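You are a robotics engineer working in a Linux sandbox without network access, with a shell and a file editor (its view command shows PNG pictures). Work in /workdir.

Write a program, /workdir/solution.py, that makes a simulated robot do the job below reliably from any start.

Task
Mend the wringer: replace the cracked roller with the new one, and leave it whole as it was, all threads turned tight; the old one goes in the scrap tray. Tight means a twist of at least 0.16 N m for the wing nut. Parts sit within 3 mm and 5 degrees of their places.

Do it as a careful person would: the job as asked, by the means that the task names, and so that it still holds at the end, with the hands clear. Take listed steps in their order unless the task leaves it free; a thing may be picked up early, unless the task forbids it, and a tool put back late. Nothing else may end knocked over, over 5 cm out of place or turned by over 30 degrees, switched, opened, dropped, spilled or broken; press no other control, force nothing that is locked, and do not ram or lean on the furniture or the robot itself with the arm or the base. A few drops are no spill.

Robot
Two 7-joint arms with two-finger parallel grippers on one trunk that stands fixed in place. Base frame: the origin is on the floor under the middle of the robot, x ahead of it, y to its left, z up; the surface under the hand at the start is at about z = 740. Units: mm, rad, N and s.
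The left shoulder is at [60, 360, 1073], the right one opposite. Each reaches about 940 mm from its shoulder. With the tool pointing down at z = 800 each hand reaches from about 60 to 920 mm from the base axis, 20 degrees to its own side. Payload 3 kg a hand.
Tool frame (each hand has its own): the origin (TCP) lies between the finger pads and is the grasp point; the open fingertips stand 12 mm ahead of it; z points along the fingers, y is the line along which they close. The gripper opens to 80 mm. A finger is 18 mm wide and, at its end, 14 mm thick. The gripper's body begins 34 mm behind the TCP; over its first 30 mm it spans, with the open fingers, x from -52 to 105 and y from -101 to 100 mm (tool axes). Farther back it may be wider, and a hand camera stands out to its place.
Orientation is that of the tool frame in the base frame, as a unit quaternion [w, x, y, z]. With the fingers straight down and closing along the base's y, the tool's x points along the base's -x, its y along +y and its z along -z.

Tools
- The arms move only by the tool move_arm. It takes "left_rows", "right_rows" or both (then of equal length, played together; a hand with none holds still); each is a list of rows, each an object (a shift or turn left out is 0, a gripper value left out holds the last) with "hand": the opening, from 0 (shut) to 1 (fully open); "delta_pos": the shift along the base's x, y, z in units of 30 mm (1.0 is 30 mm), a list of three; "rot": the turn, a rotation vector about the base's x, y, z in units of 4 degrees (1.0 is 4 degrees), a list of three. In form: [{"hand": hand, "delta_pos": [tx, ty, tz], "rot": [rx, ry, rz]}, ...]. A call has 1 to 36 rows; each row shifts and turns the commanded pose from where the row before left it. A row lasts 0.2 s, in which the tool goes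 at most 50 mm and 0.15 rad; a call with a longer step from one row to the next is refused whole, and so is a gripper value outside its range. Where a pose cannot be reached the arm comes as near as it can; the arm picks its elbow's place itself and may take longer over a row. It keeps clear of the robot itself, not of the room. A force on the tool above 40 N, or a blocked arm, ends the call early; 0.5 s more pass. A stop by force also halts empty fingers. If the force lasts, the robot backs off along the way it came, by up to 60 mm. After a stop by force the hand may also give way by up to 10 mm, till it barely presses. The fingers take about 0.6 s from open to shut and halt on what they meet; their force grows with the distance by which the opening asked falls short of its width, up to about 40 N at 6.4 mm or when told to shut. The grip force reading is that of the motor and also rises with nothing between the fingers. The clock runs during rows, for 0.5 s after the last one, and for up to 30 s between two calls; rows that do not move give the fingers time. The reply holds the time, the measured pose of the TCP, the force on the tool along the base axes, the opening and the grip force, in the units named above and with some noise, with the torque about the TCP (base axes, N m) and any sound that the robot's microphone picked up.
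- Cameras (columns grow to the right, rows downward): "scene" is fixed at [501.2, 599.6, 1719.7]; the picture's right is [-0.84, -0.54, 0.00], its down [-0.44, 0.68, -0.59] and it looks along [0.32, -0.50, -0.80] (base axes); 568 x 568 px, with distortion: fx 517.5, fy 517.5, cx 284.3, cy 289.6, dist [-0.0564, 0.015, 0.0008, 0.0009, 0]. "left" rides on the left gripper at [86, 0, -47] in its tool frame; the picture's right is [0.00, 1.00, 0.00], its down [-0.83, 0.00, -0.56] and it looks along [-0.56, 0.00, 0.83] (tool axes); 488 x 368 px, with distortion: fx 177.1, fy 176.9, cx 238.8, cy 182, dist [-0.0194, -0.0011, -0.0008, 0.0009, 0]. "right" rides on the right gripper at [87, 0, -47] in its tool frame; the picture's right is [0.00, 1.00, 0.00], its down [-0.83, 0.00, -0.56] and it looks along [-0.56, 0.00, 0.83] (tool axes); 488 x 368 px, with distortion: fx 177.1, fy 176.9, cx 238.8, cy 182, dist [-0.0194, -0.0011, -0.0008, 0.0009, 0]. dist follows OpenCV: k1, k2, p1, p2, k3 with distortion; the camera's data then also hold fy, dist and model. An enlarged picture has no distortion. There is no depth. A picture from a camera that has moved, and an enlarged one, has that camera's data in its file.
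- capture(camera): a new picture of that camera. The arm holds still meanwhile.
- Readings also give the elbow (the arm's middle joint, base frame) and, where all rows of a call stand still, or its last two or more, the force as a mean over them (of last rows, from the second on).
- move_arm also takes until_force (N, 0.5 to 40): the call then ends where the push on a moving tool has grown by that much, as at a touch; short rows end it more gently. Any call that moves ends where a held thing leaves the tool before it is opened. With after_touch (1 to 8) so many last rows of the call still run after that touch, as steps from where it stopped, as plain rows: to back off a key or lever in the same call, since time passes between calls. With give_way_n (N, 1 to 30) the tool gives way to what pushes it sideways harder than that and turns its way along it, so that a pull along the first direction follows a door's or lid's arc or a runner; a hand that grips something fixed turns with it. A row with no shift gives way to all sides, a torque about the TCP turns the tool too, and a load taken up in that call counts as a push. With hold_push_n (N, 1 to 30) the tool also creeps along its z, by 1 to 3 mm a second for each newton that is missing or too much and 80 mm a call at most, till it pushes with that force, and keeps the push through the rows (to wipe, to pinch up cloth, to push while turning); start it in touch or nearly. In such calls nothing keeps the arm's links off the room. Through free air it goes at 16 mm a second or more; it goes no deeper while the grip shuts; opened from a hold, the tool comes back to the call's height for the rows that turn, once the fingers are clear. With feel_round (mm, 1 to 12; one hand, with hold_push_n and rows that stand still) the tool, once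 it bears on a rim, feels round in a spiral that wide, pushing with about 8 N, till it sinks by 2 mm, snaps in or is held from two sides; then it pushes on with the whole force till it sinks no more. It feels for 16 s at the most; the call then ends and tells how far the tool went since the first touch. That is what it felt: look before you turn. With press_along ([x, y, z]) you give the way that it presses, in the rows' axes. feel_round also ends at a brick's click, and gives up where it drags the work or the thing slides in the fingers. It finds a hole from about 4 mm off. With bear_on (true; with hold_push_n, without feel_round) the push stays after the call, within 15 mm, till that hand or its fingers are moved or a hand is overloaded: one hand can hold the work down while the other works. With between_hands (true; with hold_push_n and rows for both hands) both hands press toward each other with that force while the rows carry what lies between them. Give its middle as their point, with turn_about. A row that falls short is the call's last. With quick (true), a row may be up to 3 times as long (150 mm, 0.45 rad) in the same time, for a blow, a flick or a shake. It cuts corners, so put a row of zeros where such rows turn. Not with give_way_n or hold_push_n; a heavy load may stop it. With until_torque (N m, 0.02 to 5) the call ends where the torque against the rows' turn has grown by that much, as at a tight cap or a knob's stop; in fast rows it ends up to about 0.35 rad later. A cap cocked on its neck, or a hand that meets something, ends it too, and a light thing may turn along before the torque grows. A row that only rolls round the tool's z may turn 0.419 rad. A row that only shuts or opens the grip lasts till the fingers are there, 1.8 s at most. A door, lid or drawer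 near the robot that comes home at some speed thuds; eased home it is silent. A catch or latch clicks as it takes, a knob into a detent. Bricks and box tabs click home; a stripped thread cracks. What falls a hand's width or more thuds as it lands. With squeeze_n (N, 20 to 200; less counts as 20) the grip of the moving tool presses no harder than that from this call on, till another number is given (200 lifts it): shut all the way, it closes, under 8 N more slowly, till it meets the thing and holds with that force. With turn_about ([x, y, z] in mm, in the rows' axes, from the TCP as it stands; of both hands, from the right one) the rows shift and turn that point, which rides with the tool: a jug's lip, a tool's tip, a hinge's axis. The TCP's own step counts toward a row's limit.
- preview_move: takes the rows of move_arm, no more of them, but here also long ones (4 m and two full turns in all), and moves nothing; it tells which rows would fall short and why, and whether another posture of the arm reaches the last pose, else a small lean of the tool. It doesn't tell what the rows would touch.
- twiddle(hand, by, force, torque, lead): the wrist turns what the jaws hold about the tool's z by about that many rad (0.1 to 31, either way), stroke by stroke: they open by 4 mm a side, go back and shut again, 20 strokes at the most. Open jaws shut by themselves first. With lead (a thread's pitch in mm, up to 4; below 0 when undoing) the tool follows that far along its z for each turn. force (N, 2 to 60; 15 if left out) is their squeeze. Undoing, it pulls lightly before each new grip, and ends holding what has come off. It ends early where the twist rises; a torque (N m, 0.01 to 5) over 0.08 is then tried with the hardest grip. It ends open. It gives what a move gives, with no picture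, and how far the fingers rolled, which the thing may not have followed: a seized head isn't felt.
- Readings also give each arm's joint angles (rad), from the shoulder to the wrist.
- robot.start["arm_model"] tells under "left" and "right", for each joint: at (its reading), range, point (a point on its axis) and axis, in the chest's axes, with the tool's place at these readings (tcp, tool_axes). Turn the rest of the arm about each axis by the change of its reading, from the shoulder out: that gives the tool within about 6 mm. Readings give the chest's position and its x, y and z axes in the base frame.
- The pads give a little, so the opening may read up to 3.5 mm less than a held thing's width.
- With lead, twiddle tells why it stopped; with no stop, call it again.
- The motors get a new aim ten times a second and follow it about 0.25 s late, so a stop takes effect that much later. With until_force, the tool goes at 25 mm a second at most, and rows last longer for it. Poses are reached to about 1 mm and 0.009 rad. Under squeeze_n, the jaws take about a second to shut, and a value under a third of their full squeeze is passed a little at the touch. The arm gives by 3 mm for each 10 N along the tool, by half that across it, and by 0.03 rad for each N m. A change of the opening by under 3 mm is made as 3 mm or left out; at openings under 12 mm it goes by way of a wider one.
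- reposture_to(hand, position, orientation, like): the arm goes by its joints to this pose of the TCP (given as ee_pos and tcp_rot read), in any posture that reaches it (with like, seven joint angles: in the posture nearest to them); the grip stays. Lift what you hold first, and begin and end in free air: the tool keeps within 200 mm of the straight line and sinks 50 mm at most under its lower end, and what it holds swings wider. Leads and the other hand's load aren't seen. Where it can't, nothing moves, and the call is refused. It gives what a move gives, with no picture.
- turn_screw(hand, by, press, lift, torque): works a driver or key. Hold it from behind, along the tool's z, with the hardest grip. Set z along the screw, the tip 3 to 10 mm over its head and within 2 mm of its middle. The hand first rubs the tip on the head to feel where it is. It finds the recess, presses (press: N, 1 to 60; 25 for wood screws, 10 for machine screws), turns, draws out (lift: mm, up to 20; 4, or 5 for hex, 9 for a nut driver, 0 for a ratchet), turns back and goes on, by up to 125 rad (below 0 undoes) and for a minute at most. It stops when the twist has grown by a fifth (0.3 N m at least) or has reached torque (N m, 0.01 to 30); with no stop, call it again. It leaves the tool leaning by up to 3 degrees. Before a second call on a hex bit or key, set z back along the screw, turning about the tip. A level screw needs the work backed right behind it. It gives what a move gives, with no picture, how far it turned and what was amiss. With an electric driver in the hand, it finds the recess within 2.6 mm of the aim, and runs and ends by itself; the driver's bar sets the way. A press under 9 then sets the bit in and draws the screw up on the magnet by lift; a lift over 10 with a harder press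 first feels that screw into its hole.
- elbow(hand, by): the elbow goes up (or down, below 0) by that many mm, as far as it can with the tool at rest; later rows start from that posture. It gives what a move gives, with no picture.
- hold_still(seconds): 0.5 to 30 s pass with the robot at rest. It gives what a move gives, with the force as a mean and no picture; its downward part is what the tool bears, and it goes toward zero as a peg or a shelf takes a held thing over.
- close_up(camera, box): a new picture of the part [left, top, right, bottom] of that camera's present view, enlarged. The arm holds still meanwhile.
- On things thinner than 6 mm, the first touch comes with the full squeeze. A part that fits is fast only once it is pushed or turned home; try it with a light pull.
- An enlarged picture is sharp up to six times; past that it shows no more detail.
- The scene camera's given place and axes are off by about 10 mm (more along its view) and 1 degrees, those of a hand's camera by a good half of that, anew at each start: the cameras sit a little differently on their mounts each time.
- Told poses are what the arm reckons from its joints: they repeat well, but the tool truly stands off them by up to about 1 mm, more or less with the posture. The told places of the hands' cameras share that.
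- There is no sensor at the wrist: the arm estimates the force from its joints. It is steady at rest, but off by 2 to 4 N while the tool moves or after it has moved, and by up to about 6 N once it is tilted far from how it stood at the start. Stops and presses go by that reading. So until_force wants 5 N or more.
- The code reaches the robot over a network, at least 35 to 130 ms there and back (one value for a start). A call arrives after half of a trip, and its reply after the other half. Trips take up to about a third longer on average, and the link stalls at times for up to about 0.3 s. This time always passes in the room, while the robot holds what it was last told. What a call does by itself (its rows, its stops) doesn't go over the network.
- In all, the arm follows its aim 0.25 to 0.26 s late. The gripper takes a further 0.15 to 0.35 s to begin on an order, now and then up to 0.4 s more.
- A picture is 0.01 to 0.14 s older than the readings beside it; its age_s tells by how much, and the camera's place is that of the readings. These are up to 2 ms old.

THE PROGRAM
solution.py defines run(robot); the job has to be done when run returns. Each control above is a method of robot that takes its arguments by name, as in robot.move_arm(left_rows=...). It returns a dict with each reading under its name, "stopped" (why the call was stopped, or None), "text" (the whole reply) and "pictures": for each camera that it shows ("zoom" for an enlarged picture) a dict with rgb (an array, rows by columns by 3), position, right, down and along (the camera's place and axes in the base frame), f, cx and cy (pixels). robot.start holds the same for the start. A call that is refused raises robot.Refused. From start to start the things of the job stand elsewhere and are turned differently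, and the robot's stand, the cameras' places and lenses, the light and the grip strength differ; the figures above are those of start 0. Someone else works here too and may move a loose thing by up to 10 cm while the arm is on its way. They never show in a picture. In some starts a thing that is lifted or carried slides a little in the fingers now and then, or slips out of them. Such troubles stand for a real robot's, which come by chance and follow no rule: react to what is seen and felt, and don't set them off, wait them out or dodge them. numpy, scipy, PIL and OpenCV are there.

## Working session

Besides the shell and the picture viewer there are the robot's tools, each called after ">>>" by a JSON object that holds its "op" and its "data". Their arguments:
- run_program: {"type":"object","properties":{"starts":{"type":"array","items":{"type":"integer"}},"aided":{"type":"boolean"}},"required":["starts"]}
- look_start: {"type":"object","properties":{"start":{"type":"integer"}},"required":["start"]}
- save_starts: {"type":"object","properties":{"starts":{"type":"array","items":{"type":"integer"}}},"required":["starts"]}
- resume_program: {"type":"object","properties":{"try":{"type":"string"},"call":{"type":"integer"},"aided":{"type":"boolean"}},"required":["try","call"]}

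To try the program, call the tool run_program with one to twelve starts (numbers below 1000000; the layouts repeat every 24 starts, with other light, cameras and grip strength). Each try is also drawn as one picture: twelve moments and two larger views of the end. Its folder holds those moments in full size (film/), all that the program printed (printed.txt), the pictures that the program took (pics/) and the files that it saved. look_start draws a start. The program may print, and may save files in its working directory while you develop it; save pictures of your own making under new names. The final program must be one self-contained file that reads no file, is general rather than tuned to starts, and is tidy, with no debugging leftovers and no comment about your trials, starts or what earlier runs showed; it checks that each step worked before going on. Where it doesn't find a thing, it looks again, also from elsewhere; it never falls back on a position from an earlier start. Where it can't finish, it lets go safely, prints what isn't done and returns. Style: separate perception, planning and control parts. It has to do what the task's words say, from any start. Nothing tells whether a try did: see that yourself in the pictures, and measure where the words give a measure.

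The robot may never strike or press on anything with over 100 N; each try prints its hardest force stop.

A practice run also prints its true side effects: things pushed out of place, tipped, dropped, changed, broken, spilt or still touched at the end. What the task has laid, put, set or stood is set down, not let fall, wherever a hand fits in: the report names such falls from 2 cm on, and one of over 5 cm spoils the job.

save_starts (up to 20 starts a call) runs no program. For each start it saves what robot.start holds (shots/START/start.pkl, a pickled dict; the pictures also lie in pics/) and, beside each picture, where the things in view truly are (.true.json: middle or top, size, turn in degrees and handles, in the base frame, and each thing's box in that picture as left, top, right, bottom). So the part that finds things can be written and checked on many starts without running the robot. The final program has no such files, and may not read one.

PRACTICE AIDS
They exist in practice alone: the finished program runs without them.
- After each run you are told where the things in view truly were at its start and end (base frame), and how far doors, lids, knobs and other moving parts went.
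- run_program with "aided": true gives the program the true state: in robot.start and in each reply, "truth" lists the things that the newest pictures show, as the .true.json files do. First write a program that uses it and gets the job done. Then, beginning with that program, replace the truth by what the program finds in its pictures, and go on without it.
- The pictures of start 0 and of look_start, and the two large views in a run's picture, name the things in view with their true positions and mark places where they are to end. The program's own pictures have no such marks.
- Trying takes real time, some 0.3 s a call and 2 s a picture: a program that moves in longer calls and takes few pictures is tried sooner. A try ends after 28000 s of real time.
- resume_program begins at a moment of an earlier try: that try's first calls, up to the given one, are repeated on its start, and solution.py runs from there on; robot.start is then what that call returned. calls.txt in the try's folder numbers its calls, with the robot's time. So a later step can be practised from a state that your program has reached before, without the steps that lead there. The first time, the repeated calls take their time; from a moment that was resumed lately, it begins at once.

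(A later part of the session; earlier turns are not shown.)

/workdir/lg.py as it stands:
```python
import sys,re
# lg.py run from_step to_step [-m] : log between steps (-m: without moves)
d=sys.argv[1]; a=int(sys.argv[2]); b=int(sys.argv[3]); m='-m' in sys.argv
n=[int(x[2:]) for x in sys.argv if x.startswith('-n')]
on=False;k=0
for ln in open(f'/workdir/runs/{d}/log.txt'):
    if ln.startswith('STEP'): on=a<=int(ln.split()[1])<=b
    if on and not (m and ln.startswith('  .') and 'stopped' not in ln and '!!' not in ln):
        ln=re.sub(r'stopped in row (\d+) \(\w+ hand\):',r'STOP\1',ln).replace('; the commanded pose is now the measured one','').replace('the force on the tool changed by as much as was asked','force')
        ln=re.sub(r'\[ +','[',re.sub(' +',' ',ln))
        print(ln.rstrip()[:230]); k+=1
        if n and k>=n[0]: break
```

```bash
cd /workdir; cat src/3_perception.py
```

```text
# ======================================================================================
# Perception
# ======================================================================================

GOOD_SUPPORT = 0.58
SURE_SUPPORT = 0.76


class Mount:
    """How a camera truly sits, relative to its told pose."""

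    def __init__(self, pose=IDENTITY):
        self.pose = pose


def told_pose(picture):
    axes = np.c_[picture["right"], picture["down"], picture["along"]]
    return make_pose(picture["position"], Rotation.from_matrix(axes).as_matrix())


class View:
    """A picture as a pinhole image in logarithmic colours, with the hands that stood in it."""

    def __init__(self, picture, mount, hands=()):
        self.f, self.centre = picture["f"], np.array([picture["cx"], picture["cy"]])
        rgb = picture["rgb"]
        if "dist" in picture:
            lenses = [np.array([[self.f, 0, self.centre[0]], [0, fy, self.centre[1]], [0, 0, 1]])
                      for fy in (picture["fy"], self.f)]
            rgb = cv2.undistort(rgb, lenses[0], np.array(picture["dist"], float), None, lenses[1])
        self.colours = cv2.GaussianBlur(np.log(rgb.astype(np.float32) + 30), (0, 0), 0.7)
        self.size = np.array(rgb.shape[1::-1])
        self.told, self.mount, self.hands = told_pose(picture), mount, list(hands)

    @property
    def pose(self):
        return self.told @ self.mount.pose

    def project(self, points):
        """The pixels of base-frame points, and whether they lie inside the picture."""
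        local = transform(inverse(self.pose), points)
        pixels = self.centre + self.f * local[..., :2] / np.maximum(local[..., 2:], 1e-3)
        return pixels, (local[..., 2] > 15) & ((pixels > 3) & (pixels < self.size - 4)).all(-1)

    def sees(self, points, things=()):
        seen = self.project(points)[1]
        for thing in [*self.hands, *things]:
            if seen.any():
                seen[seen] = ~thing.hides(place_of(self.pose), points[seen])
        return seen

    def sample(self, pixels):
        """The colours at a two-dimensional array of pixels."""
        return cv2.remap(self.colours, np.clip(pixels, -9, 9999).astype(np.float32), None,
                         cv2.INTER_LINEAR, borderMode=cv2.BORDER_REPLICATE)

    def tint_map(self, grid, tint, scenery=()):
        """The tint at a grid of points, with NaN where they are not seen."""
        values = self.sample(self.project(grid)[0]) @ np.float32(tint)
        return np.where(self.sees(grid, scenery), values, np.nan)


class Edges:
    """The edges that a thing should show in a view, and the colour steps found across them."""

    FAINTEST = 0.05

    def __init__(self, view, thing, others):
        self.view, self.thing = view, thing
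        eye = place_of(view.pose)
        nearest = max(thing.distance(eye), 40)
        points, steps = thing.shape.outline(transform(inverse(thing.pose), eye), np.clip(6 * nearest / view.f, 0.8, 6))
        seen = view.sees(transform(thing.pose, points), others)
        self.points, steps = points[seen], steps[seen]
        self.to_camera = inverse(view.pose) @ thing.pose
        self.seen_from_camera = transform(self.to_camera, self.points)
        self.scales = view.f / self.seen_from_camera[:, 2]
        self.pixels = view.project(transform(thing.pose, self.points))[0]
        along = view.project(transform(thing.pose, self.points + steps))[0] - self.pixels
        self.lengths = np.minimum(np.linalg.norm(along, axis=1), 10)
        self.tangents = unit(along)
        self.normals = self.tangents[:, ::-1] * [1, -1]

    def spreads(self, doubt):
        """A doubt in mm, as pixels at each point."""
        return np.clip(doubt * self.scales, 1.2, 30)

    def strengths(self, reach):
        """Offsets along the normals in half pixels, and how strong the colour step is at each."""
        offsets = np.arange(-2 * reach - 2, 2 * reach + 3) / 2
        lines = self.pixels[:, None] + offsets[:, None] * self.normals[:, None]
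        colours = sum(self.view.sample(lines + aside * self.tangents[:, None]) for aside in (-1.5, 0, 1.5)) / 3
        return offsets[2:-2], np.linalg.norm(colours[:, 4:] - colours[:, :-4], axis=2)

    def match(self, spreads):
        """For each point, the offset of the likeliest colour step, and how clear that is (0 to 1)."""
        offsets, strength = self.strengths(int(2.5 * spreads.max()) + 1)
        offsets, before, middle, after = offsets[1:-1], strength[:, :-2], strength[:, 1:-1], strength[:, 2:]
        peaks = (middle >= before) & (middle > after) & (middle > self.FAINTEST)
        likelihood = peaks * np.sqrt(middle) * np.exp(-0.5 * (offsets / spreads[:, None]) ** 2)
        best = np.arange(len(middle)), likelihood.argmax(1)
        bend = np.minimum(before[best] - 2 * middle[best] + after[best], -1e-6)
        found = offsets[best[1]] + np.clip((before[best] - after[best]) / bend / 4, -0.5, 0.5)
        return found, peaks[best] * np.minimum(middle[best] / 0.2, 1)

    def jacobians(self):
        """How the points move along their normals with a twist of the thing, and of the camera."""
        seen = self.seen_from_camera
        rate = np.c_[self.normals, -(self.normals * seen[:, :2]).sum(1) / seen[:, 2]] * self.scales[:, None]
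        local = rate @ self.to_camera[:3, :3]
        return np.c_[local, np.radians(np.cross(self.points, local))], -np.c_[rate, np.radians(np.cross(seen, rate))]


def freedom(mm, degrees):
    """Standard deviations of a pose along and about its own axes."""
    return np.r_[np.broadcast_to(mm, 3), np.broadcast_to(degrees, 3)].astype(float)


def level_freedom(pose, mm, degrees):
    """The same, from standard deviations along a pose's heading, across it and upward."""
    shares = (turn(Z, -heading(pose)) @ pose)[:3, :3].T ** 2
    return np.sqrt(np.r_[shares @ np.square(mm), shares @ np.square(degrees)])


def visible_edges(views, things, scenery):
    found = [Edges(view, thing, [*things, *scenery]) for view in views for thing in things]
    return [edges for edges in found if len(edges.points)]


def align(views, things, free, doubt, scenery=(), rounds=8):
    """Moves the things and mounts in `free` until the things' edges lie on those in the views.

    `free` maps each of them to the standard deviations of its present pose, `doubt` is how far
    off the edges may be at first, and `scenery` is what may hide them.
    """
    slots = {item: slice(6 * k, 6 * k + 6) for k, item in enumerate(free)}
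    priors = {item: item.pose for item in free}
    stiffness = 1 / np.concatenate(list(free.values())) ** 2
    for reach in np.geomspace(doubt, 0.3, rounds):
        terms = []
        for edges in visible_edges(views, things, scenery):
            spreads = edges.spreads(reach)
            offsets, clarity = edges.match(spreads)
            rows = np.zeros((len(offsets), len(stiffness)))
            for item, jacobian in zip((edges.thing, edges.view.mount), edges.jacobians()):
                if item in slots:
                    rows[:, slots[item]] = jacobian
            terms.append((rows, offsets, spreads, clarity * edges.lengths / 8))
        if not terms:
            return
        rows, offsets, spreads, weights = map(np.concatenate, zip(*terms))
        drift = np.concatenate([to_twist(inverse(priors[item]) @ item.pose) for item in free])
        step = np.zeros(len(stiffness))
        for tolerance in (2, 1, 0.7, 0.5, 0.5):
            misfit = (offsets - rows @ step) / (tolerance * spreads)
            weighted = rows.T * weights * (1.2 / spreads) / (1 + misfit ** 2) ** 2
            step = np.linalg.solve(weighted @ rows + np.diag(stiffness), weighted @ offsets - stiffness * drift)
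        for item, slot in slots.items():
            item.pose = item.pose @ from_twist(step[slot])


def support(views, things, scenery=(), tolerance=0.3):
    """The share of the things' visible outline that lies on edges in the views."""
    total = matched = 0.0
    for edges in visible_edges(views, things, scenery):
        spreads = edges.spreads(tolerance)
        offsets, clarity = edges.match(spreads)
        total += edges.lengths.sum()
        matched += (edges.lengths * np.sqrt(clarity) * (np.abs(offsets) < spreads)).sum()
    return matched / max(total, 150)


def scan(views, thing, leeway, scenery):
    """Moves a thing, within its leeway, to where most colour steps meet its outline."""
    found = visible_edges(views, [thing], scenery)
    if not found:
        return
    rates = np.concatenate([edges.jacobians()[0] for edges in found])
    reach = int(np.clip(4 * np.linalg.norm(rates * leeway, axis=1).mean(), 5, 90))
    gains = np.concatenate([np.tanh(edges.strengths(reach)[1] / 0.3) * edges.lengths[:, None] for edges in found])
    few = slice(None, None, len(rates) // 400 + 1)
    rates, gains = rates[few], np.float32(gains[few])
    random = np.random.default_rng(0)
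    elite = random.normal(size=(40, 6)) * 1.3 * leeway
    for _ in range(7):
        spread = elite - elite.mean(0)
        twists = np.r_[elite, elite.mean(0) + random.normal(size=(1500, len(elite))) @ spread / 5.5]
        blur = max(0.3 * (spread @ rates.T).std(0).mean(), 1)
        soft = cv2.GaussianBlur(gains, (int(6 * blur) | 1, 1), blur)
        columns = np.clip(np.rint(2 * (twists @ rates.T + reach)).astype(int), 0, 4 * reach)
        scores = soft[np.arange(len(rates)), columns].sum(1) * (1 - 0.005 * ((twists / leeway) ** 2).sum(1))
        elite = twists[np.argsort(-scores)[:40]]
    thing.pose = thing.pose @ from_twist(elite[0])


def best_fit(views, shape, guesses, leeway, scenery=()):
    """Fits a shape from each of several poses; gives the best pose and its support."""
    fits = [(-np.inf, None, 0.0)]
    for guess, scans in itertools.product(guesses, (0, 2)):
        thing = Thing(shape, guess)
        for share in (1, 0.4)[:scans]:
            scan(views, thing, share * leeway, scenery)
        align(views, [thing], {thing: leeway}, 1.5, scenery, rounds=6)
        quality = support(views, [thing], scenery, 0.3 if len(views) == 1 else 0.55)
        excess = np.maximum(np.abs(to_twist(inverse(guess) @ thing.pose)) / leeway - 2.2, 0)
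        fits.append((quality - min(0.06 * excess @ excess, 0.15), thing.pose, quality))
    return max(fits, key=lambda fit: fit[0])[1:]


def level_grid(centre, radius, height, cell):
    axis = np.arange(-radius, radius + cell / 2, cell)
    xs, ys = np.meshgrid(centre[0] + axis, centre[1] + axis)
    return np.dstack([xs, ys, np.full(xs.shape, height)])


def peaks_of(scores, apart, count):
    """The indices of the highest local maxima of a map."""
    tops = np.argwhere((scores == cv2.dilate(scores, np.ones((apart, apart), np.uint8))) & (scores > 0))
    return sorted(map(tuple, tops), key=lambda index: -scores[index])[:count]


def patch_masks(length, width, cell, angle):
    """Averaging masks for a turned rectangle, and for a strip beside each of its four sides."""
    gap = 4 + 0.1 * width
    grid = level_grid((0, 0), cell * np.ceil((np.hypot(length, width) / 2 + gap + 12) / cell), 0, cell)
    x, y = np.moveaxis(transform(turn(Z, -angle), grid)[..., :2], -1, 0)
    along, across = np.abs(x) < length / 2, np.abs(y) < width / 2
    masks = [along & across]
    masks += [along & (np.abs(side * y - width / 2 - gap - 5) < 5) for side in BOTH]
    masks += [across & (np.abs(end * x - length / 2 - gap - 5) < 5) for end in BOTH]
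    return [np.float32(mask / mask.sum()) for mask in masks]


def spot(view, kind, centre, radius, floor, scenery, count=3):
    """Places and headings on a level floor at which a part's tint stands out as its outline would."""
    length, width, height = kind.patch
    cell = min(4.0, width / 7)
    grid = level_grid(centre, radius + length / 2, floor + height, cell)
    tint = view.tint_map(grid, kind.tint, scenery)
    unseen = np.isnan(tint)
    if unseen.all():
        return []
    tint[unseen] = np.median(tint[~unseen])
    angles = np.arange(0, 180, np.clip(np.degrees(0.6 * width / length), 4, 20))
    scores = []
    for angle in angles:
        inside, *around = [cv2.filter2D(tint, -1, mask) for mask in patch_masks(length, width, cell, angle)]
        scores.append(inside - (np.mean(around, axis=0) + np.max(around, axis=0)) / 2)
    best, which = np.max(scores, axis=0), np.argmax(scores, axis=0)
    return [shift(*grid[index][:2], floor) @ turn(Z, angles[which[index]])
            for index in peaks_of(best, int(40 / cell) | 1, count) if best[index] > 0.1]


def spot_wringer(views):
    """Poses at which the wringer may stand: where two green posts rise at the right distance."""
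    cell, heights = 5, TABLE_HEIGHT + np.arange(30, 140, 20)
    column = 0
    for height in heights:
        grid = level_grid((700, 0), 450, height, cell)
        green = np.array([view.tint_map(grid, (-1, 1, 0)) for view in views])
        votes = np.where(np.isnan(green), 0.25, np.clip(green / 0.15 - 0.9, 0, 1))
        column = column + np.float32(votes.min(0) * ((~np.isnan(green)).sum(0) > 1))
    column = cv2.GaussianBlur(column, (0, 0), 2)
    posts = [(column[index], grid[index][:2]) for index in peaks_of(column, 9, 6)]
    guesses = []
    for (strength, first), (other_strength, second) in itertools.combinations(posts, 2):
        span = (first - second) * np.sign(first[1] - second[1])
        if abs(np.linalg.norm(span) - 246) < 45:
            pose = shift(*(first + second) / 2, TABLE_HEIGHT) @ turn(Z, np.degrees(np.arctan2(span[1], span[0])))
            guesses.append((strength * other_strength, pose))
    return [pose for _, pose in sorted(guesses, key=lambda guess: -guess[0])[:3]]


class TableTop:
    """Where the wood of the table top shows, and where its left and right sides are."""

    CELL = 6

    def __init__(self, views, frame):
        self.grid = level_grid(place_of(frame.pose), 900, frame.pose[2, 3], self.CELL)
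        distance = frame.distance(self.grid)
        votes = np.zeros(distance.shape, np.float32)
        for view in views:
            warmth = view.tint_map(self.grid, (1, -1.35, 0.35))
            beside = warmth[(distance > 40) & (distance < 140) & ~np.isnan(warmth)]
            if len(beside) > 200:
                votes += np.nan_to_num(np.clip(warmth - np.percentile(beside, 65) + 0.08, -0.04, 0.06))
        wood = cv2.morphologyEx(np.uint8(cv2.GaussianBlur(votes, (0, 0), 1) > 0.005), cv2.MORPH_OPEN, np.ones((7, 7)))
        labels = cv2.connectedComponents(wood | (distance < 60))[1]
        top = labels == labels.flat[distance.argmin()]
        near = top[:, np.abs(self.grid[0, :, 0] - frame.pose[0, 3]) < 150]
        ys = np.where(near, self.grid[:, :1, 1], np.nan)[:, near.any(0)]
        self.sides = np.median(np.nanmin(ys, axis=0)), np.median(np.nanmax(ys, axis=0))
        top = binary_fill_holes(top)
        self.to_edge = self.CELL * (distance_transform_edt(top) - distance_transform_edt(~top))

    def cells(self, points):
        index = np.rint((points[..., :2] - self.grid[0, 0, :2]) / self.CELL)
        return np.clip(index, 0, len(self.grid) - 1).astype(np.int32)

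    def margin(self, point):
        """How far a point lies inside the table's edges; negative outside."""
        column, row = self.cells(point)
        return self.to_edge[row, column]

    def room(self, taken):
        """A map of the distance from the things in `taken`, each with its margin."""
        free = np.ones(self.to_edge.shape, np.uint8)
        for thing, margin in taken:
            outline = cv2.convexHull(self.cells(thing.points()))
            cv2.fillConvexPoly(free, outline, 0)
            cv2.polylines(free, [outline], True, 0, int(2 * margin / self.CELL) + 1)
        return self.CELL * distance_transform_edt(free)


def calibrate(views, wringer, mount):
    """Finds a camera's mount and the wringer's pose from views all round it; gives their support."""
    fits = [(view, *best_fit([view], wringer.shape, [wringer.pose], freedom(10, (0.6, 0.6, 1)))) for view in views]
    good = [(view, pose) for view, pose, quality in fits if quality > GOOD_SUPPORT]
    if len(good) < 4:
        return 0.0
    rows = np.concatenate([np.c_[np.eye(3), -view.pose[:3, :3]] for view, _ in good])
    solution = np.linalg.lstsq(rows, np.concatenate([place_of(pose) for _, pose in good]), rcond=None)[0]
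    wringer.pose = shift(*solution[:3]) @ turn(Z, np.median([heading(pose) for _, pose in good]))
    mount.pose = mount.pose @ shift(*solution[3:])
    views = [view for view, _ in good]
    align(views, [wringer], {wringer: freedom(3, (0.1, 0.1, 1)), mount: freedom(4, 0.8)}, 3, rounds=10)
    return support(views, [wringer])
```

View /workdir/runs/044_start115/fit47.jpg

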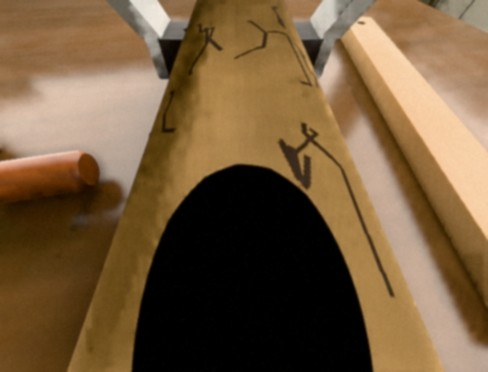

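```bash
cd /workdir; grep -h "confirm tray" runs/04[0-4]_start*/log.txt runs/03*_start*/log.txt | awk '{print $4}' | sort | uniq -c | head -50; cat src/2_parts.py
```

```text
      3 q=0.00
      1 q=0.74
      1 q=0.78
      1 q=0.81
      1 q=0.82
      2 q=0.85
      3 q=0.86
      1 q=0.87
      3 q=0.88
      2 q=0.89
      2 q=0.90
      3 q=0.91
      3 q=0.93
      5 q=0.94
      5 q=0.95
      3 q=0.96
     10 q=0.97
     18 q=0.98
     20 q=0.99
     23 q=1.00


# ======================================================================================
# The things of the job
# ======================================================================================

TABLE_HEIGHT = 740.0
BOTH = (1, -1)
LYING = turn(Y, 90)
STUD_X, STUD_TOP, POST_TOP, ROLLER_SEAT = 134.0, 182.0, 140.0, 104.0
THREAD_PITCH = 1.25

FRAME = Shape(
    [box((-160, 160), (-45, 45), (0, 16)), cylinder(22, (-100, 100), shift(z=60) @ LYING)]
    + [solid for end in BOTH for solid in (
        box((end * 124, end * 144), (-28, 28), (16.3, POST_TOP)),
        box((end * 102, end * 124), (-28, 28), (16.3, 96)),
        cylinder(4, (POST_TOP, STUD_TOP - 0.7), shift(end * STUD_X)))]
    + [solid for end in BOTH for side in BOTH for solid in (
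        box((end * 106, end * 124), (side * 15.5, side * 28), (96, POST_TOP)),
        box((end * 102, end * 106), (side * 9, side * 28), (96, POST_TOP)))])
CRANK = Shape([box((-175, -145), (-9, 9), (12, 68)), box((-240, -170), (-14, 14), (6, 38))])


@dataclass(frozen=True, eq=False)
class Kind:
    """What is known of a sort of part."""

    shape: Shape
    tint: tuple                 # weights of log red, green and blue by which it stands out from the table
    patch: tuple                # length, width and height of the area that shows this tint from above
    rests: tuple = (0,)         # the rolls about its x axis at which it can lie on the table
    rights_at: float = 8.0      # the greatest roll from which it safely rocks back upright
    width: float = 0.0          # between the fingers
    grip_heights: tuple = ()    # of the grasp point above its origin, the best first
    grip_span: int = 0          # how far from its middle it can be gripped
    lift_span: int = 0          # how far from its middle it can be lifted
    entry: float = 0.0          # how far above its seat it is clear of the wringer
    round: bool = False
    rim: Shape = None           # the edges that show in pictures, if not those of its shape


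ROLLER_SHAPE = Shape([cylinder(22, (-100, 100), LYING), cylinder(8, (-122, 122), LYING)])
NEW_ROLLER, OLD_ROLLER = (
    Kind(ROLLER_SHAPE, tint, (200, 42, 22), width=44, grip_heights=(1, 4, 7), grip_span=84, lift_span=36,
         entry=58, round=True, rim=Shape([cylinder(22, (-98.7, 98.7), LYING), cylinder(8, (-121.3, 121.3), LYING)]))
    for tint in ((0, 0.2, 0.8), (0, 1.5, -1)))
YOKE = Kind(
    Shape([box((-107, 107), (-11, 11), (7, 23))]
          + [box((end * 107, end * 123), (-13, 13), (-23, 23)) for end in BOTH]),
    (1.6, -0.9, -0.3), (246, 22, 35), rests=(0, 90, 180), rights_at=13, width=22, grip_heights=(14,),
    grip_span=96, lift_span=96, entry=28)
BAR = Kind(
    Shape([box((-152, 152), (-17, 17), (-8, 8))]
          + [cylinder(5, (8.25, 8.26), shift(end * STUD_X)) for end in BOTH]),
    (1, 0.5, -0.6), (304, 34, 16), width=34, grip_heights=(5, 7.5), grip_span=132, lift_span=132, entry=24)
NUT = Kind(
    Shape([cylinder(9, (-11, 0)), cylinder(4.6, (0.25, 0.26))]
          + [prism([(7, -8.5), (18.2, -2.9), (21.2, 9.4), (13.2, 11.3), (7, -0.5)], (-2, 2),
                   turn(Z, angle) @ turn(X, 90)) for angle in (0, 180)]),
    (-1.2, 2.6, -1), (20, 14, 11), rests=(0, 90, 122), rights_at=38, width=18, grip_heights=(1.8, 3.2, 4.6), entry=7)
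TRAY = Kind(
    Shape([box((-133, 133), (side * 47.5, side * 49.5), (0, 24)) for side in BOTH]
          + [box((end * 142.5, end * 144.5), (-38, 38), (0, 24)) for end in BOTH]),
    (-1, 0, 1), (286, 96, 18), rim=Shape([prism(rounded_rectangle(290, 100, 14), (23, 24))]))
BOARD = box((-75.5, 75.5), (-75.5, 75.5), (0, 8))
RACK = Kind(
    Shape([BOARD] + [box((end * 60, end * 76), (-75, 75), (8.3, 18.5)) for end in BOTH]),
    (1, 0.5, -0.6), (148, 148, 8), rim=Shape([BOARD]))


class Part(Thing):
    """A loose thing. Its seat is its pose in the wringer's frame when that is whole."""

    def __init__(self, name, kind, seat=None):
        super().__init__(kind.shape, None)
        self.name, self.kind, self.seat = name, kind, seat
        self.outline = kind.rim or kind.shape
        self.lost = False


class World:
    """Everything that has been found so far."""

    def __init__(self):
        self.frame, self.crank = Thing(FRAME, None), Thing(CRANK, None)
        self.nuts = [Part(f"{name} wing nut", NUT, shift(end * STUD_X, 0, 186))
                     for name, end in (("left", 1), ("right", -1))]
        self.bar = Part("pressure bar", BAR, shift(z=166))
        self.yoke = Part("bearing yoke", YOKE, shift(z=135))
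        self.old_roller = Part("cracked roller", OLD_ROLLER, shift(z=ROLLER_SEAT))
        self.new_roller = Part("new roller", NEW_ROLLER, shift(z=ROLLER_SEAT))
        self.tray = Part("scrap tray", TRAY)
        self.rack = Part("rack", RACK)
        self.built_in = [*self.nuts, self.bar, self.yoke, self.old_roller]
        self.parts = [*self.built_in, self.new_roller]
        self.table = None
        self.kept_free = []

    @property
    def table_height(self):
        return TABLE_HEIGHT if self.frame.pose is None else self.frame.pose[2, 3]

    def things(self, *without):
        every = [self.frame, self.crank, *self.parts, self.tray, self.rack]
        return [thing for thing in every if thing.pose is not None and thing not in without]

    def whole_wringer(self):
        """The shape of the wringer as it stands at first."""
        return Shape(FRAME.prisms + [transform(part.seat, solid)
                                     for part in self.built_in for solid in part.shape.prisms])

    def set_wringer(self, pose):
        self.frame.pose = self.crank.pose = pose
        for part in self.built_in:
            part.pose = self.seat_of(part)

    def square_rack(self):
        """Settles which way round the square rack stands: its rows of chocks run across the wringer."""
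        if self.rack.pose is not None:
            angle = heading(self.frame.pose) + wrap(heading(self.rack.pose) - heading(self.frame.pose), 90)
            self.rack.pose = shift(*self.rack.pose[:2, 3], self.table_height) @ turn(Z, angle)

    def seat_of(self, part):
        return self.frame.pose @ part.seat

    def floors(self, part):
        """The heights of the level faces that a part may have come to lie on."""
        over_bar = part.kind is NUT and self.is_seated(self.bar) and part.gap_to(self.bar) < 90
        return [self.table_height] + ([self.bar.pose[2, 3] + 8] if over_bar else [])

    def perches(self, part):
        """The poses of a part that has fallen onto its seat: in it, or caught on top by one end or both."""
        if part.kind is NUT:
            return [raised(pose, height) for pose in self.destinations(part) for height in (0, NUT.entry)]
        height = min(part.kind.entry, POST_TOP + 8 - ROLLER_SEAT)
        return [raised(self.seat_of(part), share * height) @ turn(Y, end * np.degrees(height / 246))
                for share, end in ((0, 0), (0.5, 1), (0.5, -1), (1, 0))]

    def destinations(self, part):
        """The poses that will do for a part at the end, the best first."""
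        if part is self.old_roller:
            return [self.tray.pose @ shift(x, 0, 26) for x in (0, 10, -10)]
        return [self.seat_of(part) @ turn(Z, angle) for angle in ((0, 60, 120) if part.kind is NUT else (0,))]

    def is_seated(self, part):
        if part.seat is None:
            return False
        error = inverse(self.seat_of(part)) @ part.pose
        askew = angle_between(np.abs(error[:3, 0]), X) > 2.5 or (slant(error) > 8 and not part.kind.round)
        return np.linalg.norm(place_of(error) * (0.5, 0.7, 1)) < 2.8 and not askew

    def can_rest(self, part, pose, doubt):
        """Whether a pose is over the table, and not in it, in the wringer or in another part."""
        middle = place_of(pose)
        sunk = max(self.table_height - part.shape.bottom(pose), -Thing(part.shape, pose).gap_to(self.frame))
        taken = any(other.distance(middle) < 0 for other in self.things(part, self.tray, self.rack))
        return sunk < doubt and not taken and self.table.margin(middle) > -80

    def settled(self, part):
        """The pose of a part that lies on the table, rid of small errors in its roll and its height."""
        roll = np.degrees(np.arctan2(*part.pose[2, 1:3]))
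        error = min((wrap(side * rest - roll) for rest in part.kind.rests for side in BOTH), key=abs)
        pose = part.pose @ turn(X, error) if abs(error) < 7 else part.pose
        return raised(pose, self.table_height - part.shape.bottom(pose))

    def on_stud(self, nut):
        x, y, z = place_of(nut.pose) - place_of(self.seat_of(nut))
        return np.hypot(x, y) < 4 and -3 < z < NUT.entry + 3 and slant(nut.pose) < 10

    def is_aside(self, part):
        """Whether a part lies clear of the wringer and of the tray."""
        low = part.bottom() < self.table_height + 12
        return low and min(part.gap_to(self.frame), part.gap_to(self.tray)) > 2 and not self.in_tray(part)

    def neighbours(self, part):
        """The parts that lie on the table close to one, the nearest first."""
        loose = [other for other in self.parts if other is not part and self.is_aside(other)]
        return sorted((other for other in loose if other.distance(part.points()).min() < 100), key=part.gap_to)

    def in_tray(self, part):
        return bool((np.abs(transform(inverse(self.tray.pose), part.points())) < (146, 51, 54)).all())
```

View /workdir/runs/044_start115/fit52.jpg

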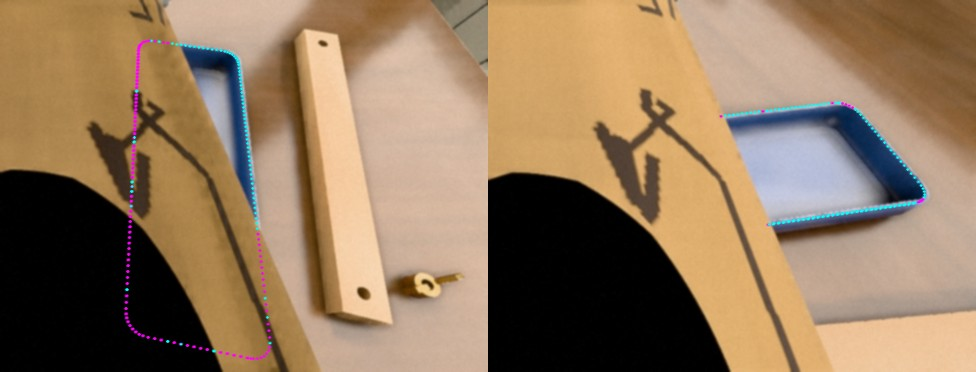

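```bash
cd /workdir; grep -l "confirm tray q=0.00" runs/0[34]*_start*/log.txt; python3 lg.py 044_start119 5 5 | cut -c1-200 | head -60; cat src/1_geometry.py
```

```text
runs/044_start115/log.txt
runs/044_start119/log.txt
STEP 5 put the cracked roller in the scrap tray call 233 t=398.3
 .235 t402 r n17 [748.5 -401.4 930. ] y-0.1 F[1.7 -1.5 0.2] Tz-0.03 g34.0 j7=-0.07
 fit43 revisit tray q=0.93 [787.9 -403.1 741.1|-1.2 p-1.1 r0.0] from [786.8 -404.7 741.2|-1.9 p-1.6 r0.0] n1 0.1s
 .237 t408 r n1 [748.4 -401.2 929.9] y-0.1 F[1.8 -1.7 0.2] Tz-0.04 g65.9 j7=-0.07
 .238 t412 r n17 [719.7 -36.7 914.4] y89.9 F[1.4 -0.8 -0.8] Tz0.07 g65.9 j7=-0.99
 fit44 confirm roller q=1.00 [719.2 -50.1 844.6|90.1 p0.4 r0.1] from [719.9 -49.4 844.1|90.0 p0.1 r0.0] n1 0.1s
 .240 t414 r n4 [719.8 -38.8 877.2] y89.8 F[0.1 -1.1 0.2] Tz0.07 g65.9 j7=-0.99
 .241 t417 r n13 [719.8 -38.3 845. ] y89.8 F[4.4 -1.2 0. ] Tz0.04 g65.9 j7=-0.99
 .242 t418 r n1 [719.6 -38.4 845.7] y90.3 F[3.7 -1.1 -1.3] Tz0.02 g43.5 j7=-0.99
 .243 t424 r n25 [719.6 -38.6 921. ] y90.3 F[1.5 -1.5 -6.2] Tz-0.05 g43.5 j7=-1.01
 fit45 inspect_grip roller q=0.97 [719.4 -49.9 920.2|90.1 p0.2 r-0.0] from [719.3 -49.7 919.9|90.1 p0.5 r-0.0] n5 0.4s
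 .245 t433 r n36 [757.6 -390.7 821.4] y22.4 F[1. -0.9 -4.8] Tz0.06 g43.2 j7=-0.44
 .246 t434 r n5 [799.9 -404.5 807.7] y-0.5 F[2.1 -0.4 -6. ] Tz-0.01 g43.2 j7=-0.09
 fit46 inspect_grip roller q=0.84 [788.3 -404.5 806.0|-0.7 p-0.9 r0.1] from [788.3 -404.5 806.9|-0.7 p-1.1 r-0.1] n5 0.3s
 .248 t436 r n2 [800.1 -404.5 807.8] y-1.0 F[2.1 -0.1 -6.6] Tz0.05 g43.2 j7=-0.09
 fit47 confirm tray q=0.00 [787.9 -403.1 741.1|-1.2 p-1.1 r0.0] from [787.9 -403.1 741.1|-1.2 p-1.1 r0.0] n1 0.0s
 .251 t441 r n18 [720.8 -239.3 991.5] y0.1 F[2.1 -2.8 -4.3] Tz-0.10 g43.2 j7=0.15
 fit48 sightings tray q=0.66 [704.5 -486.7 743.7|-2.9 p-2.6 r-2.8] from [700.9 -478.1 740.1|0.0 p0.0 r0.0] n1 0.1s
 fit49 sightings tray q=0.20 [787.5 -437.4 739.8|25.9 p-1.2 r-0.4] from [804.9 -442.1 740.1|23.1 p0.0 r0.0] n1 0.1s
 fit50 sightings tray q=0.65 [886.4 -405.2 738.3|176.7 p2.4 r-0.5] from [876.9 -438.1 740.1|161.6 p0.0 r0.0] n1 0.1s
 fit51 sightings tray q=0.11 [919.5 -466.3 740.0|150.2 p-0.1 r-0.0] from [920.9 -466.1 740.1|150.0 p0.0 r0.0] n1 0.1s
 .258 t449 r n33 [521.7 -510.1 970.5] y69.6 F[2.3 -2.2 -4.6] Tz0.00 g43.2 j7=-1.48
 fit52 <genexpr> tray q=0.43 [706.4 -491.9 738.3|-3.3 p-3.0 r-4.4] from [704.5 -486.7 743.7|-2.9 p-2.6 r-2.8] n1 0.1s
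 .261 t458 r n34 [803.2 -241.1 964.9] y-0.0 F[1.3 -0.5 -5.6] Tz0.00 g43.2 j7=0.09
 fit53 <genexpr> tray q=0.40 [884.8 -406.1 738.9|175.3 p4.0 r-4.5] from [886.4 -405.2 738.3|176.7 p2.4 r-0.5] n1 0.1s
 .264 t465 r n28 [613.9 -441.6 989.9] y80.1 F[1.7 -1. -3.4] Tz-0.02 g43.2 j7=-1.41
 fit54 sightings tray q=0.64 [845.3 -407.1 741.2|0.1 p-2.8 r1.3] from [860.9 -398.1 740.1|0.0 p0.0 r0.0] n1 0.1s
 fit55 sightings tray q=0.08 [899.3 -446.8 740.0|115.7 p-0.3 r-0.1] from [900.9 -446.1 740.1|115.4 p0.0 r0.0] n1 0.1s
 fit56 sightings tray q=0.04 [1112.8 -419.0 739.4|50.0 p1.6 r-0.7] from [1128.9 -426.1 740.1|46.2 p0.0 r0.0] n1 0.1s
 .270 t472 r n29 [734.3 -260.7 967.7] y10.4 F[1.6 -1.6 -4.3] Tz-0.01 g43.2 j7=-0.10
 fit57 <genexpr> tray q=0.47 [846.5 -404.5 737.5|-1.4 p0.0 r-2.2] from [845.3 -407.1 741.2|0.1 p-2.8 r1.3] n1 0.2s
 .273 t475 l n7 [607.9 276.2 986.1] y0.3 F[-0.6 -0.1 -0.2] Tz-0.13 g28.1 j7=0.19
 fit58 sightings tray q=0.27 [599.7 -70.6 738.1|115.1 p-1.7 r-0.7] from [597.0 -78.3 740.1|115.4 p0.0 r0.0] n1 0.1s
 fit59 sightings tray q=0.38 [812.9 553.9 737.6|2.8 p-2.4 r0.9] from [817.0 553.7 740.1|0.0 p0.0 r0.0] n1 0.1s
 fit60 sightings tray q=0.47 [812.5 152.5 743.0|0.0 p-1.5 r0.7] from [797.0 181.7 740.1|0.0 p0.0 r0.0] n1 0.1s
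 fit61 sightings tray q=0.72 [461.7 254.4 734.8|90.3 p-4.4 r-1.3] from [469.0 253.7 740.1|80.8 p0.0 r0.0] n1 0.1s
 .280 t479 l n13 [420.2 354.2 1116.7] y-69.5 F[0. -0.8 -0.1] Tz-0.10 g28.1 j7=-1.16
 fit62 <genexpr> tray q=0.67 [450.9 257.4 734.8|90.0 p-0.0 r-7.3] from [461.7 254.4 734.8|90.3 p-4.4 r-1.3] n1 0.1s
 .282 t482 l n12 [559.5 399.5 1090. ] y0.2 F[0.3 -1.1 0.9] Tz-0.11 g28.1 j7=-0.08
 .284 t489 r n27 [505.7 -417.5 990.5] y79.8 F[1.3 -1.1 -3.9] Tz-0.02 g43.2 j7=-1.33
 fit63 sightings tray q=0.94 [787.8 -405.0 740.5|-1.2 p-0.4 r0.7] from [801.0 -398.3 740.1|0.0 p0.0 r0.0] n1 0.1s
 fit64 sightings tray q=0.16 [880.1 -458.0 740.6|84.7 p-2.3 r0.3] from [877.0 -466.3 740.1|80.8 p0.0 r0.0] n1 0.1s
 fit65 sightings tray q=0.28 [881.6 -307.9 739.5|91.5 p0.3 r-0.2] from [889.0 -318.3 740.1|92.3 p0.0 r0.0] n1 0.1s
 fit66 sightings tray q=0.10 [742.6 -438.2 739.8|46.4 p-0.5 r0.0] from [745.0 -438.3 740.1|46.2 p0.0 r0.0] n1 0.1s
 .291 t496 r n27 [676.9 -257.9 967.8] y9.5 F[2.2 -1.3 -5.3] Tz0.01 g43.2 j7=-0.06
 fit67 <genexpr> tray q=0.72 [791.4 -403.7 738.0|-1.4 p0.1 r2.6] from [787.8 -405.0 740.5|-1.2 p-0.4 r0.7] n1 0.1s
 .294 t499 r n8 [609.7 -205.1 992.7] y0.2 F[0.4 -0.9 -5.5] Tz0.01 g43.2 j7=0.21
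 fit68 sightings tray q=0.66 [775.0 -483.6 744.3|-3.7 p-3.1 r-0.6] from [765.0 -452.3 740.1|0.0 p0.0 r0.0] n1 0.1s
 fit69 sightings tray q=0.56 [1090.8 354.9 742.4|102.0 p2.1 r-2.0] from [1081.0 351.7 740.1|103.9 p0.0 r0.0] n1 0.1s
 fit70 sightings tray q=0.21 [802.2 147.7 740.0|23.0 p0.3 r-0.4] from [801.0 147.7 740.1|23.1 p0.0 r0.0] n1 0.1s
 fit71 sightings tray q=0.68 [833.6 134.4 737.2|89.8 p-0.7 r1.5] from [849.0 135.7 740.1|80.8 p0.0 r0.0] n1 0.1s
 .301 t509 r n36 [651.6 111.5 963.9] y70.1 F[1.8 -1.4 -5.6] Tz0.02 g42.9 j7=-0.50
 .302 t510 r n1 [651.5 111.6 964. ] y70.0 F[2. -1.4 -5.5] Tz0.03 g42.9 j7=-0.50
 fit72 <genexpr> tray q=0.48 [829.0 133.2 731.4|92.0 p2.5 r10.1] from [833.6 134.4 737.2|89.8 p-0.7 r1.5] n1 0.1s
Setback (put the cracked roller in the scrap tray): preview_move was refused: the rows must be a list of 1 to 36 entries.
 .304 t513 l n1 [559.6 399.8 1090.1] y0.2 F[-0.5 -1.2 0.2] Tz-0.01 g54.3 j7=-0.08
 .305 t514 r n4 [651. 111.8 993.3] y70.0 F[3. -0.8 -5.9] Tz-0.02 g42.9 j7=-0.50
 .306 t523 r n36 [612.3 -341.9 823.5] y54.9 F[2.3 -1.1 -5.3] Tz0.03 g42.9 j7=-0.90
 .307 t526 r n13 [800.3 -402.9 807.7] y-0.6 F[0.8 -0.6 -5. ] Tz-0.02 g42.9 j7=-0.15
 fit73 inspect_grip roller q=0.85 [789.2 -402.6 804.2|-0.4 p0.7 r-0.0] from [788.9 -402.5 806.9|-0.8 p-0.8 r-0.0] n5 0.3s
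"""Mend a wringer: take it apart, swap the cracked roller for the new one, and build it up again.

Lengths are in mm and angles in degrees. A pose is a 4 x 4 matrix in the base frame. In a
part's own frame, x runs along the part and z points up.
"""
import functools
import itertools
from dataclasses import dataclass

import cv2
import numpy as np
from scipy.ndimage import binary_fill_holes, distance_transform_edt
from scipy.spatial.transform import Rotation


class Setback(Exception):
    """An attempt went wrong, and may be made again."""


class Failure(Exception):
    """The job cannot be finished."""


# ======================================================================================
# Geometry
# ======================================================================================

X, Y, Z = np.eye(3)
IDENTITY = np.eye(4)


def make_pose(position, rotation):
    pose = IDENTITY.copy()
    pose[:3, :3], pose[:3, 3] = rotation, position
    return pose


def shift(x=0.0, y=0.0, z=0.0):
    return make_pose((x, y, z), np.eye(3))


def from_twist(twist):
    return make_pose(twist[:3], Rotation.from_rotvec(twist[3:], degrees=True).as_matrix())


def to_twist(pose):
    return np.r_[pose[:3, 3], Rotation.from_matrix(pose[:3, :3]).as_rotvec(degrees=True)]


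def turn(axis, angle):
    return from_twist(np.r_[0, 0, 0, angle * axis])


def inverse(pose):
    return make_pose(-pose[:3, :3].T @ pose[:3, 3], pose[:3, :3].T)


def transform(pose, points):
    return np.asarray(points, float) @ pose[:3, :3].T + pose[:3, 3]


def place_of(pose):
    return pose[:3, 3].copy()


def blend(first, second, share):
    return first @ from_twist(share * to_twist(inverse(first) @ second))


def raised(pose, height):
    return shift(z=height) @ pose


def backed(tool, distance):
    return tool @ shift(z=-distance)


def heading(pose):
    """The direction of a pose's x axis, seen from above."""
    return np.degrees(np.arctan2(pose[1, 0], pose[0, 0]))


def angle_between(first, second):
    return np.degrees(np.arccos(np.clip(first @ second, -1, 1)))


def slant(pose):
    return angle_between(pose[:3, 2], Z)


def separation(first, second):
    return np.linalg.norm(place_of(first) - place_of(second))


def wrap(angle, period=360.0):
    return (angle + period / 2) % period - period / 2


def unit(vectors):
    return vectors / np.maximum(np.linalg.norm(vectors, axis=-1, keepdims=True), 1e-9)


def prism(polygon, span, pose=IDENTITY):
    """The two rings of corners of a convex, counter-clockwise polygon drawn out along z."""
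    return transform(pose, [np.c_[polygon, np.full(len(polygon), z)] for z in span])


def box(xs, ys, zs):
    (x0, x1), (y0, y1) = sorted(xs), sorted(ys)
    return prism([(x0, y0), (x1, y0), (x1, y1), (x0, y1)], zs)


def cylinder(radius, span, pose=IDENTITY):
    angles = np.linspace(0, 2 * np.pi, 32, endpoint=False)
    return prism(radius * np.c_[np.cos(angles), np.sin(angles)], span, pose)


def rounded_rectangle(length, width, radius):
    centres = np.array([(1, 1), (-1, 1), (-1, -1), (1, -1)]) * (length / 2 - radius, width / 2 - radius)
    angles = np.radians(90 * np.arange(4)[:, None] + np.linspace(0, 90, 5))
    return (centres[:, None] + radius * np.dstack([np.cos(angles), np.sin(angles)])).reshape(-1, 2)


class Shape:
    """A union of prisms, kept as the planes of their faces and as their edges."""

    def __init__(self, prisms, grain=12):
        self.prisms = prisms
        normals, anchors, starts, ends, faces, self.first_faces = [], [], [], [], [], []
        for bottom, top in prisms:
            first, count = len(normals), len(bottom)
            this, after = np.arange(count), np.roll(np.arange(count), -1)
            up = unit(top[0] - bottom[0])
            self.first_faces.append(first)
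            normals += [*unit(np.cross(bottom[after] - bottom, up)), -up, up]
            anchors += [*bottom, bottom[0], top[0]]
            starts += [*bottom, *top, *bottom[after]]
            ends += [*bottom[after], *top[after], *top[after]]
            faces += [*(first + np.c_[np.tile(this, 3), np.r_[np.repeat([count, count + 1], count), after]])]
        self.normals, self.starts, self.faces = np.array(normals), np.array(starts), np.array(faces)
        self.offsets = (self.normals * anchors).sum(1)
        self.spans = np.array(ends) - self.starts
        self.sharp = (self.normals[self.faces[:, 0]] * self.normals[self.faces[:, 1]]).sum(1) < 0.85
        self.skeleton = np.r_[self.starts[::2], self.edge_points(self.sharp, grain)[0]]
        self.radius = np.linalg.norm(self.starts, axis=1).max()
        self.bounds = self.starts.min(0), self.starts.max(0)

    def bottom(self, pose):
        return transform(pose, self.starts)[:, 2].min()

    def resting(self, roll):
        """The pose in which the shape, rolled about its x axis, touches the plane z = 0."""
        return raised(turn(X, roll), -self.bottom(turn(X, roll)))

    def distances(self, points):
        """About how far each point lies outside each prism; negative inside."""
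        return np.maximum.reduceat(points @ self.normals.T - self.offsets, self.first_faces, axis=-1)

    def clearance(self, points):
        """How far the nearest of some points lies outside the shape; too little if that is over 30."""
        outside = np.maximum.reduce([*(self.bounds[0] - points).T, *(points - self.bounds[1]).T])
        near = outside < 30
        if near.any():
            outside[near] = self.distances(points[near]).min(1)
        return outside.min()

    def edge_points(self, chosen, spacing):
        """Points along the chosen edges, each with the stretch of edge that it stands for."""
        starts, spans = self.starts[chosen], self.spans[chosen]
        counts = np.ceil(np.linalg.norm(spans, axis=1) / spacing).astype(int)
        edge = np.repeat(np.arange(len(counts)), counts)
        index = np.arange(counts.sum()) - np.repeat(np.cumsum(counts) - counts, counts)
        steps = spans[edge] / counts[edge, None]
        return starts[edge] + steps * (index[:, None] + 0.5), steps

    def outline(self, eye, spacing):
        """Points on the silhouette and the creases that face an eye, but not on seams."""
        facing = (self.normals @ eye > self.offsets)[self.faces]
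        points, steps = self.edge_points((facing[:, 0] != facing[:, 1]) | (self.sharp & facing[:, 0]), spacing)
        alone = (self.distances(points) < 0.2).sum(1) == 1
        return points[alone], steps[alone]

    def hides(self, eye, points):
        """Which points lie behind the shape, seen from an eye."""
        rate = ((points - eye) @ self.normals.T).astype(np.float32)
        rate[np.abs(rate) < 1e-6] = 1e-6
        crossing = (self.offsets - 0.15 - self.normals @ eye).astype(np.float32) / rate
        enter = np.maximum.reduceat(np.where(rate < 0, crossing, 0), self.first_faces, axis=1)
        leave = np.minimum.reduceat(np.where(rate > 0, crossing, 1), self.first_faces, axis=1)
        return (enter < np.minimum(leave, 1)).any(1)


class Thing:
    """A shape and where it is."""

    def __init__(self, shape, pose):
        self.shape, self.pose = shape, pose

    def points(self):
        return transform(self.pose, self.shape.skeleton)

    def bottom(self):
        return self.shape.bottom(self.pose)

    def distance(self, points):
        return self.shape.distances(transform(inverse(self.pose), points)).min(-1)

    def hides(self, eye, points):
        to_local = inverse(self.pose)
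        return self.shape.hides(transform(to_local, eye), transform(to_local, points))

    def gap_to(self, other):
        """About how much room there is between two things; exact only when it is small."""
        apart = separation(self.pose, other.pose) - self.shape.radius - other.shape.radius
        if apart > 30:
            return apart
        relative = inverse(self.pose) @ other.pose
        return min(self.shape.clearance(transform(relative, other.shape.skeleton)),
                   other.shape.clearance(transform(inverse(relative), self.shape.skeleton)))
```

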